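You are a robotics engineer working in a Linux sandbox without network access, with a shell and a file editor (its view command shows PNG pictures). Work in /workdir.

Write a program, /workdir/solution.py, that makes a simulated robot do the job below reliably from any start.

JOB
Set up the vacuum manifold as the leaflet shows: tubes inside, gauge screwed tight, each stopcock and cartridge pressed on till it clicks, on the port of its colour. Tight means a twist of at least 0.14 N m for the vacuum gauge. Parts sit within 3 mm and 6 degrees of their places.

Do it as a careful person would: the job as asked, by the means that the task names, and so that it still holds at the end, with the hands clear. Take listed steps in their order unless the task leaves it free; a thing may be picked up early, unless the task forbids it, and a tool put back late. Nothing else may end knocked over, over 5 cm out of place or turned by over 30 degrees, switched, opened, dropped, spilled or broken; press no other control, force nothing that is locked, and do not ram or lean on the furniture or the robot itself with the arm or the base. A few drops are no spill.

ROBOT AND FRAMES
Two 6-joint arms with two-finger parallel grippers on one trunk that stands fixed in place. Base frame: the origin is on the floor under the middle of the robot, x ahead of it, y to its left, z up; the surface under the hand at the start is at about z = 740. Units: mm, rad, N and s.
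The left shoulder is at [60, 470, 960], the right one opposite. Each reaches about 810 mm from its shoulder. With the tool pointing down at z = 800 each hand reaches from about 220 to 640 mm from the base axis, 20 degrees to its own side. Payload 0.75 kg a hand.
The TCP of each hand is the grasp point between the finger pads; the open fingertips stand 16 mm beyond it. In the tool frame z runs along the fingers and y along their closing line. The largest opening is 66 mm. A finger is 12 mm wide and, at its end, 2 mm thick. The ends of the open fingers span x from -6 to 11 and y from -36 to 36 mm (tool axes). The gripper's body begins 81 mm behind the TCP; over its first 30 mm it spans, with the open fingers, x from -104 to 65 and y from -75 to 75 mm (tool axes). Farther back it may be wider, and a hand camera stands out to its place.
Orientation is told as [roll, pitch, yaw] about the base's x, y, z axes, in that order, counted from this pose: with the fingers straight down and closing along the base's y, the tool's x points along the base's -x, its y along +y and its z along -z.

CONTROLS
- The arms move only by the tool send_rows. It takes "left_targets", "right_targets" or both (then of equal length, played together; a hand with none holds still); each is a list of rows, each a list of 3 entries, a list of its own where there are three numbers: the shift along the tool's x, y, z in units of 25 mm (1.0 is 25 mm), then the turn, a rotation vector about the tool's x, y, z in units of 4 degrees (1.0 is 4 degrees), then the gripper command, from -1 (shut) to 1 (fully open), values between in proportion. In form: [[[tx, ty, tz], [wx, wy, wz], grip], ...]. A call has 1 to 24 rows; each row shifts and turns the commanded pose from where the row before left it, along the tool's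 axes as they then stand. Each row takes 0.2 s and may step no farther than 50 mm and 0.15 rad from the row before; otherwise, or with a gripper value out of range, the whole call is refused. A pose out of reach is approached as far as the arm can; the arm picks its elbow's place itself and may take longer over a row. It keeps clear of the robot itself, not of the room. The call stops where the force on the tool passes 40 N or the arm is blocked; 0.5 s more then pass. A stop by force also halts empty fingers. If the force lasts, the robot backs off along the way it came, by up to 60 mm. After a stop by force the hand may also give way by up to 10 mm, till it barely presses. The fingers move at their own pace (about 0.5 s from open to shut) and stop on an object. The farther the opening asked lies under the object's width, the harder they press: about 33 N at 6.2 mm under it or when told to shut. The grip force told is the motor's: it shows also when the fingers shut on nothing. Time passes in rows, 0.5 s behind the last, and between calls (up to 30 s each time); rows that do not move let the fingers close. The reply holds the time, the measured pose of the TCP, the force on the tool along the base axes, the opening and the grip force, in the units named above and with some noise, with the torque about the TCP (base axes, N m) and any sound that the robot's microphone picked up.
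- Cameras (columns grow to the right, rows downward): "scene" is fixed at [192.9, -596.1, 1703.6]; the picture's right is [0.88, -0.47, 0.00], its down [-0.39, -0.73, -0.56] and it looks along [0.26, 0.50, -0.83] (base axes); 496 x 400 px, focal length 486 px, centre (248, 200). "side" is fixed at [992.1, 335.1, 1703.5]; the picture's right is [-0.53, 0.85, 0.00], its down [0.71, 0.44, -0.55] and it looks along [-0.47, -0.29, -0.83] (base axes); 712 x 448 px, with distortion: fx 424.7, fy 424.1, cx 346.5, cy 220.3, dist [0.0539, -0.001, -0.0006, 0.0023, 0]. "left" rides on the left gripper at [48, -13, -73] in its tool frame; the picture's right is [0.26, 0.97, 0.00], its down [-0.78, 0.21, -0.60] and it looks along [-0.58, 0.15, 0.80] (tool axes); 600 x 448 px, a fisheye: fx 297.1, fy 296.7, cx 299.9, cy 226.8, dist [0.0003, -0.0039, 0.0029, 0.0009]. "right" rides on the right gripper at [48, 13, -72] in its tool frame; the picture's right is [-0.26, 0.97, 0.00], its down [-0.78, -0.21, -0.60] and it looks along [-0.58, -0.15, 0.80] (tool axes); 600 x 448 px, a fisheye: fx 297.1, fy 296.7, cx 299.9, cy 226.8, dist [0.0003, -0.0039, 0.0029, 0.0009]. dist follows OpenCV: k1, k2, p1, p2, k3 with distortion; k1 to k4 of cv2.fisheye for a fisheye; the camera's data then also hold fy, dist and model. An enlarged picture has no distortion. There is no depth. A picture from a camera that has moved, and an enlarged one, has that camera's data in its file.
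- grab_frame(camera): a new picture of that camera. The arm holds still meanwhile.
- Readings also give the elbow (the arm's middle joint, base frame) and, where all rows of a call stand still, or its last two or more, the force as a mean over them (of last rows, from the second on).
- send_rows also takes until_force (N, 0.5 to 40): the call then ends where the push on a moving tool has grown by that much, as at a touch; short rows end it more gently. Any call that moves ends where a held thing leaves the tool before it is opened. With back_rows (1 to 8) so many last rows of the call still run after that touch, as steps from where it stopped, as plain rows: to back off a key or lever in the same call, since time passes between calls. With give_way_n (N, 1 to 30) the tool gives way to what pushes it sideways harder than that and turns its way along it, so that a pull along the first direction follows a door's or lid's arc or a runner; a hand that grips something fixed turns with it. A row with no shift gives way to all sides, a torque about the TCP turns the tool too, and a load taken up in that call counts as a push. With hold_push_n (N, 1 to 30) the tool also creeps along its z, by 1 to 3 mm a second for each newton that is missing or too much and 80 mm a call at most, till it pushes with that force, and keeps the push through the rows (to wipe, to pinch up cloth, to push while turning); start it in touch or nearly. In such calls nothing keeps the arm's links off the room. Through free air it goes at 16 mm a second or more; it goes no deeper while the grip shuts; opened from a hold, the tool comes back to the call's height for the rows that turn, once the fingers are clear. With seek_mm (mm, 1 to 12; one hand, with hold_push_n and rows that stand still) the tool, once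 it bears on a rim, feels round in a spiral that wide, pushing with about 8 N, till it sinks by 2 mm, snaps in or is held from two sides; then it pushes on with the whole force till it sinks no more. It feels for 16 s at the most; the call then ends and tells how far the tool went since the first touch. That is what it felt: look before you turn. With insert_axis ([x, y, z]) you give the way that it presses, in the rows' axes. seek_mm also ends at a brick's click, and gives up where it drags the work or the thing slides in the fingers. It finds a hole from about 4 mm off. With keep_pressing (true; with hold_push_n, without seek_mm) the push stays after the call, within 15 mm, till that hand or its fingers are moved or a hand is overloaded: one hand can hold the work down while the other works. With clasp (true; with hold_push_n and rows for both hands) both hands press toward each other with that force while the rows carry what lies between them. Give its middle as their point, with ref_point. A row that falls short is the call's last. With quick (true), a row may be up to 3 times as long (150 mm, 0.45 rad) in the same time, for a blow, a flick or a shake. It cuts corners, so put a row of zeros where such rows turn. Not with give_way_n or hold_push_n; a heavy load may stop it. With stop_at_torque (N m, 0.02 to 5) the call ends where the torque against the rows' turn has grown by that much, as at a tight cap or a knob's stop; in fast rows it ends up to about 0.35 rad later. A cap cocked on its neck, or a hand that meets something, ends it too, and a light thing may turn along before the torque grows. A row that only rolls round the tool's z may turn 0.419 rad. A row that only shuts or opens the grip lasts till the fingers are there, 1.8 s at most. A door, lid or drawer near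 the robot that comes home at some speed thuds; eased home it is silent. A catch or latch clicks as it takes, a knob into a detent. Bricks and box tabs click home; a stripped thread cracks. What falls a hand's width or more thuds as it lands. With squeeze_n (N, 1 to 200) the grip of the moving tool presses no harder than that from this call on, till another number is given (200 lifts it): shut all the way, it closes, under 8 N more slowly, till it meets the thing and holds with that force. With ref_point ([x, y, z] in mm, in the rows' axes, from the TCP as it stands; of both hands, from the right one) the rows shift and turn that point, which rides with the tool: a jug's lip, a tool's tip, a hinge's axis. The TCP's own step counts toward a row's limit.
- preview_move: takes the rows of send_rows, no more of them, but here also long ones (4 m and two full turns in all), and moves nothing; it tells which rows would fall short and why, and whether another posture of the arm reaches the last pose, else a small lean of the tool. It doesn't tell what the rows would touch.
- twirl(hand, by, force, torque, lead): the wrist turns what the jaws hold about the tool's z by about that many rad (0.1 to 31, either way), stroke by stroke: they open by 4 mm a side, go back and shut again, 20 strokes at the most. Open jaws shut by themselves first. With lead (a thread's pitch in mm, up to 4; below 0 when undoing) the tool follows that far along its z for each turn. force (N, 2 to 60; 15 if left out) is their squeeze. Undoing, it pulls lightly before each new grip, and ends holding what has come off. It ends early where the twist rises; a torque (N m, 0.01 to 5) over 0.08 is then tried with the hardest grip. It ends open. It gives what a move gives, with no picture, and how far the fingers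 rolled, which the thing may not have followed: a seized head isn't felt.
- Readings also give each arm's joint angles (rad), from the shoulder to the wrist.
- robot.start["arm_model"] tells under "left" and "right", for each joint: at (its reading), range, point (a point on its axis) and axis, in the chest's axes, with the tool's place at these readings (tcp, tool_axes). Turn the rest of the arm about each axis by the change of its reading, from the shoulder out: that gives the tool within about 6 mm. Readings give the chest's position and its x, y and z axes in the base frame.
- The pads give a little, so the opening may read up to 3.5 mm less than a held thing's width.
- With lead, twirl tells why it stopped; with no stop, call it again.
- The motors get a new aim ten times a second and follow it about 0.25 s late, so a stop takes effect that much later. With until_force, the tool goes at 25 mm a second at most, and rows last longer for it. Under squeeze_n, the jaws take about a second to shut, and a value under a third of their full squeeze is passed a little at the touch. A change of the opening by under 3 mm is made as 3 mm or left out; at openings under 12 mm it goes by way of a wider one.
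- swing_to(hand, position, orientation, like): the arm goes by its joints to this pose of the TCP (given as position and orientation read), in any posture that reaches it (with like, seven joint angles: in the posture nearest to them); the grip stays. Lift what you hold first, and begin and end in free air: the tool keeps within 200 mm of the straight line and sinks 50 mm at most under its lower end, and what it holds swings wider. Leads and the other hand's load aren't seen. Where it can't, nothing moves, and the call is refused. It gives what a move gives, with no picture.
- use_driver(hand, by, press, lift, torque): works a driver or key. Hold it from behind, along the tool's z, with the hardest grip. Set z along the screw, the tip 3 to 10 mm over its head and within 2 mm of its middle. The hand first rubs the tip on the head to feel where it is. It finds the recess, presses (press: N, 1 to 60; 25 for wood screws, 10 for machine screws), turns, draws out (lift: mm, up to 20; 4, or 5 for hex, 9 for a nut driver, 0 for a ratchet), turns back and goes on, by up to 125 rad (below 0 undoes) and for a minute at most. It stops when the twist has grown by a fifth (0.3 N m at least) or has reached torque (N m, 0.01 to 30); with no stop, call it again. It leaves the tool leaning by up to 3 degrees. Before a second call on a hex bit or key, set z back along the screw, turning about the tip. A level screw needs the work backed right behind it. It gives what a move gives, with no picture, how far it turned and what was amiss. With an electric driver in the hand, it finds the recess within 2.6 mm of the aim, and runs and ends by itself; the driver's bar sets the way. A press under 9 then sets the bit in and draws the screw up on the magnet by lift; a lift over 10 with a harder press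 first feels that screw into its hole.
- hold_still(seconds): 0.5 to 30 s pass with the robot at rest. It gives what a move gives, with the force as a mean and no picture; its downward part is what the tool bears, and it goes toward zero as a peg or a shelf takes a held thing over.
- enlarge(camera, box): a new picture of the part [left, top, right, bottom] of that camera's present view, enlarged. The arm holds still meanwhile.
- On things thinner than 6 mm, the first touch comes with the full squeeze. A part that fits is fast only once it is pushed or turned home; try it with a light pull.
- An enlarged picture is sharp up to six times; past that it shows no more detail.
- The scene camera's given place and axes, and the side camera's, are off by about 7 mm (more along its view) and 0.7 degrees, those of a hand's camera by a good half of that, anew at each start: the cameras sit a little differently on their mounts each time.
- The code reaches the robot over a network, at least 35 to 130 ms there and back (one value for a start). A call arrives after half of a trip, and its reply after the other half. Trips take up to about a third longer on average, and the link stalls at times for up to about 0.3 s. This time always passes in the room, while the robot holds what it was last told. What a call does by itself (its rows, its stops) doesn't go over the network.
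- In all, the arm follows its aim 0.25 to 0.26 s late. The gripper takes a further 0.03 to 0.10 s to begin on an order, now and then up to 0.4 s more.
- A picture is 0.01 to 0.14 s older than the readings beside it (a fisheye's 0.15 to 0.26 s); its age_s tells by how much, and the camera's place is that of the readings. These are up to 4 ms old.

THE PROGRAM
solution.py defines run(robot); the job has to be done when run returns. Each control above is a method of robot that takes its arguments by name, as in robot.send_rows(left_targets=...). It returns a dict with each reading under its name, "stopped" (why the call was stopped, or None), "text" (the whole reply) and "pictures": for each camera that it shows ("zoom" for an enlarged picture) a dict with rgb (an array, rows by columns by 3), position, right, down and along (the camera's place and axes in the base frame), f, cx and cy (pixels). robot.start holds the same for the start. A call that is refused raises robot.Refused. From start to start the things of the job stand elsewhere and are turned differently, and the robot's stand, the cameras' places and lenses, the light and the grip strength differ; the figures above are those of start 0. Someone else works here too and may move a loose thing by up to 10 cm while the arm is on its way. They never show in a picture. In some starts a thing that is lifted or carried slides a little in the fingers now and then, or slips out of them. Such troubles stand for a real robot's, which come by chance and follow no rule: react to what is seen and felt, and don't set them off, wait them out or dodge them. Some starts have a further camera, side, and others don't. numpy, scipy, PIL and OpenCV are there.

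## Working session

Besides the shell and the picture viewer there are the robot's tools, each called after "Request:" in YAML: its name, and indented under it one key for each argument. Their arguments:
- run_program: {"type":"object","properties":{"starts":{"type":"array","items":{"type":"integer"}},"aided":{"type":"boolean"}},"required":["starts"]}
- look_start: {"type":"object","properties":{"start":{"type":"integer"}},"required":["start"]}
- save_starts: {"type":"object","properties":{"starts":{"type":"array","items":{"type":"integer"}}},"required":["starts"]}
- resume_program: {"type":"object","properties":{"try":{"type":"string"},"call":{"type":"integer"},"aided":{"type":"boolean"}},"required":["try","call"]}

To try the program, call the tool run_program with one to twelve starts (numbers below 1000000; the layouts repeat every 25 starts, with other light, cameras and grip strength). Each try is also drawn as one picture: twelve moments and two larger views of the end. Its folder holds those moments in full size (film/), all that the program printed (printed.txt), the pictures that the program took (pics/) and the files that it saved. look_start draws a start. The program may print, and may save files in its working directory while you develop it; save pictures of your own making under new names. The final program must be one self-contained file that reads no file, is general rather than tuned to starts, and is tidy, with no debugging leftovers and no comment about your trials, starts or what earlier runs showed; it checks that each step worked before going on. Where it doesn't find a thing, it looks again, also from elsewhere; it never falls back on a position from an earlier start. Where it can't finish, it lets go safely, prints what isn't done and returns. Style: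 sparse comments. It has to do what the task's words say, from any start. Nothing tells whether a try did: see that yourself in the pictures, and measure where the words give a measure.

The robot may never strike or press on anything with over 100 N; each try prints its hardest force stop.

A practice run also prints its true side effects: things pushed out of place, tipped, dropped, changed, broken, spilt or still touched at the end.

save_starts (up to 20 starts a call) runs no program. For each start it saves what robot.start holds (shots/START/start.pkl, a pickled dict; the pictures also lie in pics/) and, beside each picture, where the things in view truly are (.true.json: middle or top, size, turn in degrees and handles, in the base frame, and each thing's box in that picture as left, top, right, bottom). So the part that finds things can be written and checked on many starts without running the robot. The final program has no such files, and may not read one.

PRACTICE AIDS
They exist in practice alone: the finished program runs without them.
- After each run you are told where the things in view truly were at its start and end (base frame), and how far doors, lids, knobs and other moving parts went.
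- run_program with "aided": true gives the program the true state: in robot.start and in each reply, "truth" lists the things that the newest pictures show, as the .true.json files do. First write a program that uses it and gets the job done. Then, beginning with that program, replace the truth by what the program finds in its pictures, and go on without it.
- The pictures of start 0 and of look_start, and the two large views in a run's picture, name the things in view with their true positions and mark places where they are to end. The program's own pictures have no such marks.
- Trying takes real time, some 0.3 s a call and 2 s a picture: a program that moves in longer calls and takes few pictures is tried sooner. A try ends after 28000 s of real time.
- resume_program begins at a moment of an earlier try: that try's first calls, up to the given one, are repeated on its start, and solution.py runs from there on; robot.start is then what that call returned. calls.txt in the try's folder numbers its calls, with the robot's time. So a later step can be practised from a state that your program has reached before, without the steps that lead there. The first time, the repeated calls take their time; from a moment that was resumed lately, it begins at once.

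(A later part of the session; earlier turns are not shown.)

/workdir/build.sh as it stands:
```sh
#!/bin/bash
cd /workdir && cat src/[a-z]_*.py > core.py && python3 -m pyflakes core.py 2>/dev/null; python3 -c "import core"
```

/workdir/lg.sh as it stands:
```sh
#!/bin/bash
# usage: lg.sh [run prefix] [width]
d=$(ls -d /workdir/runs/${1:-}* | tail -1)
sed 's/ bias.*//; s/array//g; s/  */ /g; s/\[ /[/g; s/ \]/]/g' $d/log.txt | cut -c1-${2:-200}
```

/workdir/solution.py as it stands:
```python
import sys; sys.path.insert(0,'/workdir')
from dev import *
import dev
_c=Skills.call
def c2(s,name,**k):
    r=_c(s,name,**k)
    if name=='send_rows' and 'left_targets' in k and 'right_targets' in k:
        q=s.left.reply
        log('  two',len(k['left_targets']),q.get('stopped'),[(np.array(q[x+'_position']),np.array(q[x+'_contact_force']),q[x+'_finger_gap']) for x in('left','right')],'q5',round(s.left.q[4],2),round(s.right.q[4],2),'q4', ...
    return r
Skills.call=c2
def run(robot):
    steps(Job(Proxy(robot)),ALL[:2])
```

Request:
run_program:
  starts: [145,120,95,128,135,140]
  aided: true

```text
start 145: the program ran to its end; ended at 119 s after 61 calls; force stops 0; side effects: none; picture: runs/061_start145/film.png
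truly, at the start (base frame, mm): manifold tank middle [525.0, 44.0, 793.0], turned -80.0 degrees; tube carrier middle [457.0, 372.0, 786.0], turned -106.0 degrees; manifold lid middle [635.0, 360.0, 763.0], turned -90.0 degrees; collection tube middle [677.0, -227.0, 787.0], turned -95.0 degrees; collection tube middle [674.0, -267.0, 787.0], turned -95.0 degrees; collection tube middle [671.0, -307.0, 787.0], turned -95.0 degrees; collection tube middle [668.0, -347.0, 787.0], turned -95.0 degrees; collection tube middle [665.0, -387.0, 787.0], turned -95.0 degrees; red stopcock middle [376.0, -268.0, 764.0], turned -85.0 degrees; red cartridge middle [556.0, -347.0, 782.0], turned -101.0 degrees; yellow stopcock middle [383.0, -347.0, 764.0], turned -85.0 degrees; yellow cartridge middle [578.0, -229.0, 782.0], turned -101.0 degrees; green stopcock middle [370.0, -188.0, 764.0], turned -85.0 degrees; green cartridge middle [548.0, -387.0, 782.0], turned -101.0 degrees; blue stopcock middle [373.0, -228.0, 764.0], turned -85.0 degrees; blue cartridge middle [563.0, -308.0, 782.0], turned -101.0 degrees
truly, at the end (base frame, mm): manifold tank middle [326.0, 26.0, 793.0], turned -74.0 degrees; tube carrier middle [457.0, 372.0, 786.0], turned -106.0 degrees; manifold lid middle [635.0, 360.0, 763.0], turned -90.0 degrees; collection tube middle [677.0, -227.0, 787.0], turned -95.0 degrees; collection tube middle [674.0, -267.0, 787.0], turned -95.0 degrees; collection tube middle [671.0, -307.0, 787.0], turned -95.0 degrees; collection tube middle [668.0, -347.0, 787.0], turned -95.0 degrees; collection tube middle [665.0, -387.0, 787.0], turned -95.0 degrees; red stopcock middle [376.0, -268.0, 764.0], turned -85.0 degrees; red cartridge middle [556.0, -347.0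, 782.0], turned -101.0 degrees; yellow stopcock middle [383.0, -347.0, 764.0], turned -85.0 degrees; yellow cartridge middle [578.0, -229.0, 782.0], turned -101.0 degrees; green stopcock middle [370.0, -188.0, 764.0], turned -85.0 degrees; green cartridge middle [548.0, -387.0, 782.0], turned -101.0 degrees; blue stopcock middle [373.0, -228.0, 764.0], turned -85.0 degrees; blue cartridge middle [563.0, -308.0, 782.0], turned -101.0 degrees
JUDGE ('BAD', 18, ['tube carrier', 'manifold lid', 'vacuum gauge unseen', 'red stopcock', 'red cartridge']) worst 559.6 mm 32 deg yaws [-11.0, -11.0, -11.0, -11.0] calls 61

start 120: the program ran to its end; ended at 125 s after 61 calls; force stops 0; side effects: none; picture: runs/061_start120/film.png
truly, at the start (base frame, mm): manifold tank middle [525.0, 44.0, 793.0], turned -80.0 degrees; tube carrier middle [457.0, 372.0, 786.0], turned -106.0 degrees; manifold lid middle [635.0, 360.0, 763.0], turned -90.0 degrees; collection tube middle [677.0, -227.0, 787.0], turned -95.0 degrees; collection tube middle [674.0, -267.0, 787.0], turned -95.0 degrees; collection tube middle [671.0, -307.0, 787.0], turned -95.0 degrees; collection tube middle [668.0, -347.0, 787.0], turned -95.0 degrees; collection tube middle [665.0, -387.0, 787.0], turned -95.0 degrees; red stopcock middle [376.0, -268.0, 764.0], turned -85.0 degrees; red cartridge middle [556.0, -347.0, 782.0], turned -101.0 degrees; yellow stopcock middle [383.0, -347.0, 764.0], turned -85.0 degrees; yellow cartridge middle [578.0, -229.0, 782.0], turned -101.0 degrees; green stopcock middle [370.0, -188.0, 764.0], turned -85.0 degrees; green cartridge middle [548.0, -387.0, 782.0], turned -101.0 degrees; blue stopcock middle [373.0, -228.0, 764.0], turned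 -85.0 degrees; blue cartridge middle [563.0, -308.0, 782.0], turned -101.0 degrees
truly, at the end (base frame, mm): manifold tank middle [316.0, 26.0, 793.0], turned -79.0 degrees; tube carrier middle [457.0, 372.0, 786.0], turned -106.0 degrees; manifold lid middle [635.0, 360.0, 763.0], turned -90.0 degrees; collection tube middle [677.0, -227.0, 787.0], turned -95.0 degrees; collection tube middle [674.0, -267.0, 787.0], turned -95.0 degrees; collection tube middle [671.0, -307.0, 787.0], turned -95.0 degrees; collection tube middle [668.0, -347.0, 787.0], turned -95.0 degrees; collection tube middle [665.0, -387.0, 787.0], turned -95.0 degrees; red stopcock middle [376.0, -268.0, 764.0], turned -85.0 degrees; red cartridge middle [556.0, -347.0, 782.0], turned -101.0 degrees; yellow stopcock middle [383.0, -347.0, 764.0], turned -85.0 degrees; yellow cartridge middle [578.0, -229.0, 782.0], turned -101.0 degrees; green stopcock middle [370.0, -188.0, 764.0], turned -85.0 degrees; green cartridge middle [548.0, -387.0, 782.0], turned -101.0 degrees; blue stopcock middle [373.0, -228.0, 764.0], turned -85.0 degrees; blue cartridge middle [563.0, -308.0, 782.0], turned -101.0 degrees
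JUDGE ('BAD', 18, ['tube carrier', 'manifold lid', 'vacuum gauge unseen', 'red stopcock', 'red cartridge']) worst 563.2 mm 27 deg yaws [-6.0, -6.0, -6.0, -6.0] calls 61

start 95: the program ran to its end; ended at 124 s after 65 calls; force stops 0; side effects: none; picture: runs/061_start95/film.png
truly, at the start (base frame, mm): manifold tank middle [525.0, 44.0, 793.0], turned -80.0 degrees; tube carrier middle [457.0, 372.0, 786.0], turned -106.0 degrees; manifold lid middle [635.0, 360.0, 763.0], turned -90.0 degrees; collection tube middle [677.0, -227.0, 787.0], turned -95.0 degrees; collection tube middle [674.0, -267.0, 787.0], turned -95.0 degrees; collection tube middle [671.0, -307.0, 787.0], turned -95.0 degrees; collection tube middle [668.0, -347.0, 787.0], turned -95.0 degrees; collection tube middle [665.0, -387.0, 787.0], turned -95.0 degrees; red stopcock middle [376.0, -268.0, 764.0], turned -85.0 degrees; red cartridge middle [556.0, -347.0, 782.0], turned -101.0 degrees; yellow stopcock middle [383.0, -347.0, 764.0], turned -85.0 degrees; yellow cartridge middle [578.0, -229.0, 782.0], turned -101.0 degrees; green stopcock middle [370.0, -188.0, 764.0], turned -85.0 degrees; green cartridge middle [548.0, -387.0, 782.0], turned -101.0 degrees; blue stopcock middle [373.0, -228.0, 764.0], turned -85.0 degrees; blue cartridge middle [563.0, -308.0, 782.0], turned -101.0 degrees
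truly, at the end (base frame, mm): manifold tank middle [324.0, 27.0, 793.0], turned -74.0 degrees; tube carrier middle [457.0, 372.0, 786.0], turned -106.0 degrees; manifold lid middle [635.0, 360.0, 763.0], turned -90.0 degrees; collection tube middle [677.0, -227.0, 787.0], turned -95.0 degrees; collection tube middle [674.0, -267.0, 787.0], turned -95.0 degrees; collection tube middle [671.0, -307.0, 787.0], turned -95.0 degrees; collection tube middle [668.0, -347.0, 787.0], turned -95.0 degrees; collection tube middle [665.0, -387.0, 787.0], turned -95.0 degrees; red stopcock middle [376.0, -268.0, 764.0], turned -85.0 degrees; red cartridge middle [556.0, -347.0, 782.0], turned -101.0 degrees; yellow stopcock middle [383.0, -347.0, 764.0], turned -85.0 degrees; yellow cartridge middle [578.0, -229.0, 782.0], turned -101.0 degrees; green stopcock middle [370.0, -188.0, 764.0], turned -85.0 degrees; green cartridge middle [548.0, -387.0, 782.0], turned -101.0 degrees; blue stopcock middle [373.0, -228.0, 764.0], turned -85.0 degrees; blue cartridge middle [563.0, -308.0, 782.0], turned -101.0 degrees
JUDGE ('BAD', 18, ['tube carrier', 'manifold lid', 'vacuum gauge unseen', 'red stopcock', 'red cartridge']) worst 561.4 mm 32 deg yaws [-11.0, -11.0, -11.0, -11.0] calls 65

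start 128: the program ran to its end; ended at 146 s after 74 calls; force stops 0; side effects: none; picture: runs/061_start128/film.png
truly, at the start (base frame, mm): manifold tank middle [525.0, 33.0, 793.0], turned -71.0 degrees; tube carrier middle [401.0, 353.0, 786.0], turned -109.0 degrees; manifold lid middle [626.0, 368.0, 763.0], turned -92.0 degrees; collection tube middle [674.0, -257.0, 787.0], turned -95.0 degrees; collection tube middle [670.0, -297.0, 787.0], turned -95.0 degrees; collection tube middle [666.0, -337.0, 787.0], turned -95.0 degrees; collection tube middle [663.0, -376.0, 787.0], turned -95.0 degrees; collection tube middle [659.0, -416.0, 787.0], turned -95.0 degrees; red stopcock middle [341.0, -257.0, 764.0], turned -58.0 degrees; red cartridge middle [567.0, -380.0, 782.0], turned -89.0 degrees; yellow stopcock middle [383.0, -325.0, 764.0], turned -58.0 degrees; yellow cartridge middle [566.0, -260.0, 782.0], turned -89.0 degrees; green stopcock middle [299.0, -189.0, 764.0], turned -58.0 degrees; green cartridge middle [568.0, -420.0, 782.0], turned -89.0 degrees; blue stopcock middle [320.0, -223.0, 764.0], turned -58.0 degrees; blue cartridge middle [567.0, -340.0, 782.0], turned -89.0 degrees
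truly, at the end (base frame, mm): manifold tank middle [349.0, 14.0, 793.0], turned -71.0 degrees; tube carrier middle [401.0, 353.0, 786.0], turned -109.0 degrees; manifold lid middle [626.0, 368.0, 763.0], turned -92.0 degrees; collection tube middle [674.0, -257.0, 787.0], turned -95.0 degrees; collection tube middle [670.0, -297.0, 787.0], turned -95.0 degrees; collection tube middle [666.0, -337.0, 787.0], turned -95.0 degrees; collection tube middle [663.0, -376.0, 787.0], turned -95.0 degrees; collection tube middle [659.0, -416.0, 787.0], turned -95.0 degrees; red stopcock middle [341.0, -257.0, 764.0], turned -58.0 degrees; red cartridge middle [567.0, -380.0, 782.0], turned -89.0 degrees; yellow stopcock middle [383.0, -325.0, 764.0], turned -58.0 degrees; yellow cartridge middle [566.0, -260.0, 782.0], turned -89.0 degrees; green stopcock middle [299.0, -189.0, 764.0], turned -58.0 degrees; green cartridge middle [568.0, -420.0, 782.0], turned -89.0 degrees; blue stopcock middle [320.0, -223.0, 764.0], turned -58.0 degrees; blue cartridge middle [567.0, -340.0, 782.0], turned -89.0 degrees
JUDGE ('BAD', 18, ['tube carrier', 'manifold lid', 'vacuum gauge unseen', 'red stopcock', 'red cartridge']) worst 571.8 mm 38 deg yaws [13.0, 13.0, 13.0, 13.0] calls 74

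start 135: the program ran to its end; ended at 143 s after 70 calls; force stops 0; side effects: none; picture: runs/061_start135/film.png
truly, at the start (base frame, mm): manifold tank middle [538.0, 40.0, 793.0], turned -101.0 degrees; tube carrier middle [420.0, 361.0, 786.0], turned -109.0 degrees; manifold lid middle [621.0, 363.0, 763.0], turned -88.0 degrees; collection tube middle [651.0, -233.0, 787.0], turned -74.0 degrees; collection tube middle [662.0, -272.0, 787.0], turned -74.0 degrees; collection tube middle [673.0, -310.0, 787.0], turned -74.0 degrees; collection tube middle [684.0, -349.0, 787.0], turned -74.0 degrees; collection tube middle [694.0, -387.0, 787.0], turned -74.0 degrees; red stopcock middle [383.0, -255.0, 764.0], turned -87.0 degrees; red cartridge middle [581.0, -321.0, 782.0], turned -91.0 degrees; yellow stopcock middle [387.0, -335.0, 764.0], turned -87.0 degrees; yellow cartridge middle [584.0, -201.0, 782.0], turned -91.0 degrees; green stopcock middle [379.0, -176.0, 764.0], turned -87.0 degrees; green cartridge middle [580.0, -361.0, 782.0], turned -91.0 degrees; blue stopcock middle [381.0, -216.0, 764.0], turned -87.0 degrees; blue cartridge middle [582.0, -281.0, 782.0], turned -91.0 degrees
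truly, at the end (base frame, mm): manifold tank middle [309.0, 7.0, 793.0], turned -90.0 degrees; tube carrier middle [420.0, 361.0, 786.0], turned -109.0 degrees; manifold lid middle [621.0, 363.0, 763.0], turned -88.0 degrees; collection tube middle [651.0, -233.0, 787.0], turned -74.0 degrees; collection tube middle [662.0, -272.0, 787.0], turned -74.0 degrees; collection tube middle [673.0, -310.0, 787.0], turned -74.0 degrees; collection tube middle [684.0, -349.0, 787.0], turned -74.0 degrees; collection tube middle [694.0, -387.0, 787.0], turned -74.0 degrees; red stopcock middle [383.0, -255.0, 764.0], turned -87.0 degrees; red cartridge middle [581.0, -321.0, 782.0], turned -91.0 degrees; yellow stopcock middle [387.0, -335.0, 764.0], turned -87.0 degrees; yellow cartridge middle [584.0, -201.0, 782.0], turned -91.0 degrees; green stopcock middle [379.0, -176.0, 764.0], turned -87.0 degrees; green cartridge middle [580.0, -361.0, 782.0], turned -91.0 degrees; blue stopcock middle [381.0, -216.0, 764.0], turned -87.0 degrees; blue cartridge middle [582.0, -281.0, 782.0], turned -91.0 degrees
JUDGE ('BAD', 18, ['tube carrier', 'manifold lid', 'vacuum gauge unseen', 'red stopcock', 'red cartridge']) worst 537.1 mm 19 deg yaws [3.0, 3.0, 3.0, 3.0] calls 70

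start 140: the program ran to its end; ended at 128 s after 63 calls; force stops 0; side effects: none; picture: runs/061_start140/film.png
truly, at the start (base frame, mm): manifold tank middle [531.0, 49.0, 793.0], turned -108.0 degrees; tube carrier middle [455.0, 362.0, 786.0], turned -69.0 degrees; manifold lid middle [628.0, 361.0, 763.0], turned -93.0 degrees; collection tube middle [694.0, -260.0, 787.0], turned -106.0 degrees; collection tube middle [683.0, -298.0, 787.0], turned -106.0 degrees; collection tube middle [672.0, -337.0, 787.0], turned -106.0 degrees; collection tube middle [661.0, -375.0, 787.0], turned -106.0 degrees; collection tube middle [651.0, -414.0, 787.0], turned -106.0 degrees; red stopcock middle [382.0, -181.0, 764.0], turned -93.0 degrees; red cartridge middle [543.0, -385.0, 782.0], turned -91.0 degrees; yellow stopcock middle [379.0, -261.0, 764.0], turned -93.0 degrees; yellow cartridge middle [545.0, -265.0, 782.0], turned -91.0 degrees; green stopcock middle [386.0, -101.0, 764.0], turned -93.0 degrees; green cartridge middle [543.0, -425.0, 782.0], turned -91.0 degrees; blue stopcock middle [384.0, -141.0, 764.0], turned -93.0 degrees; blue cartridge middle [544.0, -345.0, 782.0], turned -91.0 degrees
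truly, at the end (base frame, mm): manifold tank middle [330.0, 79.0, 793.0], turned -74.0 degrees; tube carrier middle [455.0, 362.0, 786.0], turned -69.0 degrees; manifold lid middle [628.0, 361.0, 763.0], turned -93.0 degrees; collection tube middle [694.0, -260.0, 787.0], turned -106.0 degrees; collection tube middle [683.0, -298.0, 787.0], turned -106.0 degrees; collection tube middle [672.0, -337.0, 787.0], turned -106.0 degrees; collection tube middle [661.0, -375.0, 787.0], turned -106.0 degrees; collection tube middle [651.0, -414.0, 787.0], turned -106.0 degrees; red stopcock middle [382.0, -181.0, 764.0], turned -93.0 degrees; red cartridge middle [543.0, -385.0, 782.0], turned -91.0 degrees; yellow stopcock middle [379.0, -261.0, 764.0], turned -93.0 degrees; yellow cartridge middle [545.0, -265.0, 782.0], turned -91.0 degrees; green stopcock middle [386.0, -101.0, 764.0], turned -93.0 degrees; green cartridge middle [543.0, -425.0, 782.0], turned -91.0 degrees; blue stopcock middle [384.0, -141.0, 764.0], turned -93.0 degrees; blue cartridge middle [544.0, -345.0, 782.0], turned -91.0 degrees
JUDGE ('BAD', 18, ['tube carrier', 'manifold lid', 'vacuum gauge unseen', 'red stopcock', 'red cartridge']) worst 630.2 mm 19 deg yaws [-19.0, -19.0, -19.0, -19.0] calls 63
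```

```bash
cd /workdir; ./lg.sh 061_start145 170 | grep -E "tank" | sed -n 5,22p; ls runs/060_start140 runs/060_start140/film | head -40
```

```text
[19] measure left tank (([521.3, 22.5, 740.]), -81.6, 'lean 0.3') sc 0.97 sh 0.87 n 495 d [0.9 0.3 0.3] [0.4 -0.2 -0.1] 0.1s
[34] measure right tank (([530.8, 37.3, 740.8]), -80.3, 'lean 0.5') sc 0.91 sh 0.75 n 364 d [-28. 6. 2.7] [0.6 0.3 2.3] 0.5s
[35] ===== draw_tank
[35] tank_place [330. 20. 740.] -75.0 0.8s
[37] measure left tank (([529. , 38. , 741.3]), -80.6, 'lean 0.1') sc 0.86 sh 0.44 n 197 d [3.3 -1.8 4.6] [0. -0.7 -0.8] 0.4s
[40] measure left tank (([530.4, 37.5, 740.8]), -80.6, 'lean 0.3') sc 0.71 sh 0.40 n 143 d [0.8 2.1 0.9] [0.6 0.1 -0.1] 0.4s
[43] measure right tank (([526.2, 37.6, 741.1]), -80.9, 'lean 0.9') sc 0.85 sh 0.57 n 233 d [-0.4 -5.8 0.2] [-1.3 -0.3 -0.2] 0.4s
[46] measure right tank (([529.5, 38.2, 740.3]), -80.4, 'lean 0.1') sc 0.90 sh 0.42 n 168 d [-0.4 1.3 0.2] [0.4 0. 0.4] 0.4s
[57] measure left tank (([330.1, 20.9, 740.3]), -74.7, 'lean 0.4') sc 0.99 sh 0.80 n 470 d [0.4 1. 0.4] [0.5 -0.2 0.2] 0.1s
[57] tank_place [330. 20. 740.] -75.0 0.8s
[57] checkpoint draw_tank
[57] thing tank [329.8 20.9 740.2 -74.6 740.]
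runs/060_start140:
calls.txt
ck_centre_carrier.pkl
ck_check.pkl
ck_draw_tank.pkl
ck_prepare.pkl
ck_put_carrier.pkl
ck_put_cartridge0.pkl
ck_put_cartridge1.pkl
ck_put_cartridge2.pkl
ck_put_cartridge3.pkl
ck_put_cartridge4.pkl
ck_put_cock0.pkl
ck_put_cock1.pkl
ck_put_cock2.pkl
ck_put_cock3.pkl
ck_put_cock4.pkl
ck_put_gauge.pkl
ck_put_lid.pkl
ck_put_tube0.pkl
ck_put_tube1.pkl
ck_put_tube2.pkl
ck_put_tube3.pkl
ck_put_tube4.pkl
drift.txt
film
film.png
learn.txt
log.txt
ov
pics
pk
printed.txt
solution.py
truth.txt

runs/060_start140/film:
00_0s.png
01_48s.png
02_92s.png
```

View /workdir/runs/060_start140/film.png

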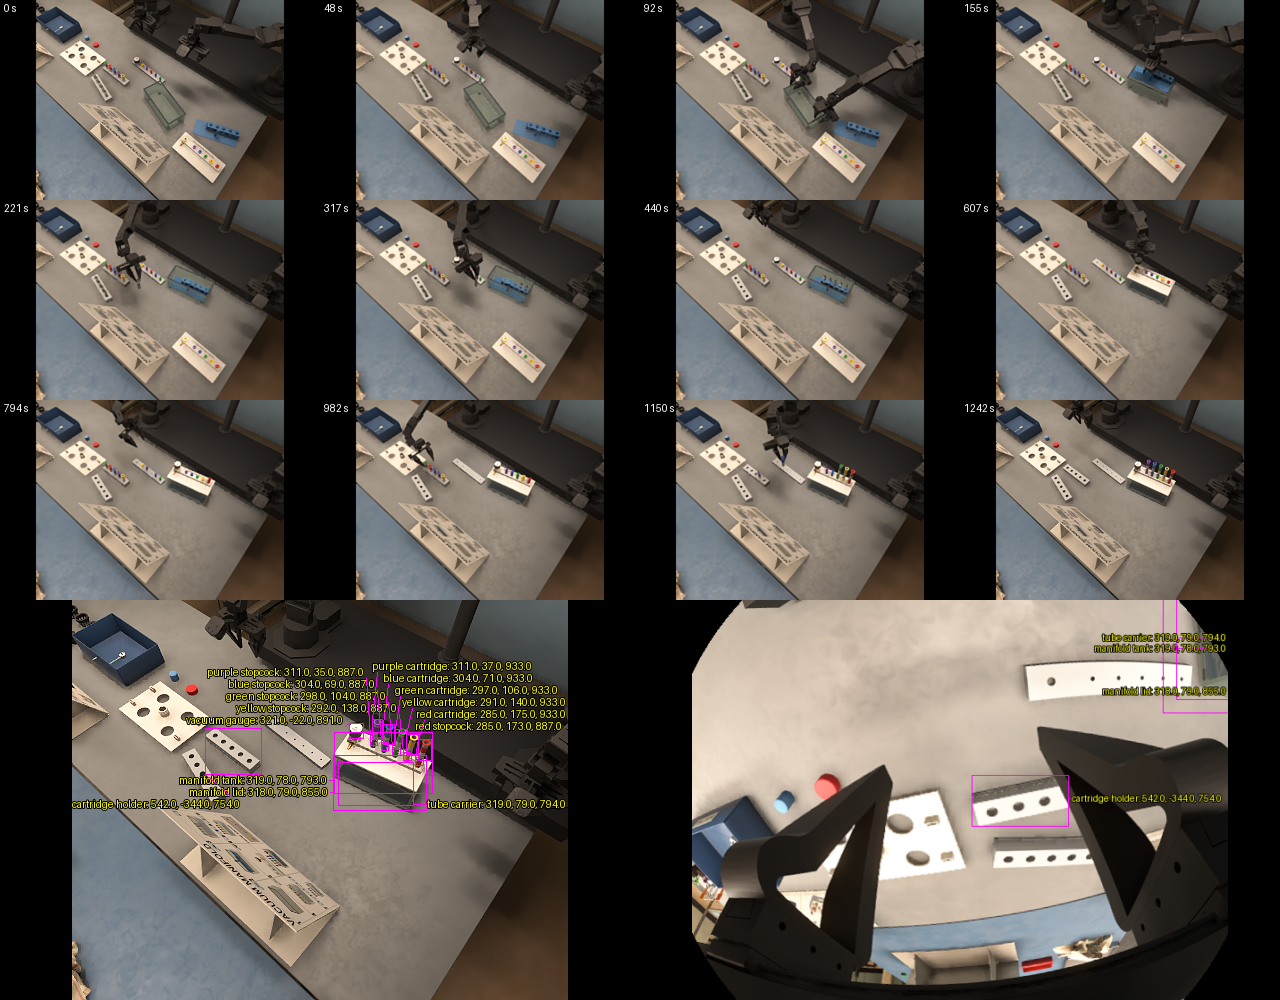

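```bash
cd /workdir; ./build.sh; cp core.py solution.py; rm -rf tmp/src_v11; cp -r src tmp/src_v11; cp core.py tmp/final_062.py; md5sum solution.py; python3 -m pyflakes solution.py 2>&1 | head; awk 'length>120' solution.py | wc -l; grep -nE "open\(|truth|pickle|import " solution.py
```

```text
800af1b171bd38efc30d6f1a5ca812d8  solution.py
python3.13: No module named pyflakes
0
6:import itertools
7:from contextlib import suppress
9:import cv2
10:import numpy as np
11:from scipy.optimize import linear_sum_assignment
12:from scipy.spatial import ConvexHull
13:from scipy.spatial.transform import Rotation
```

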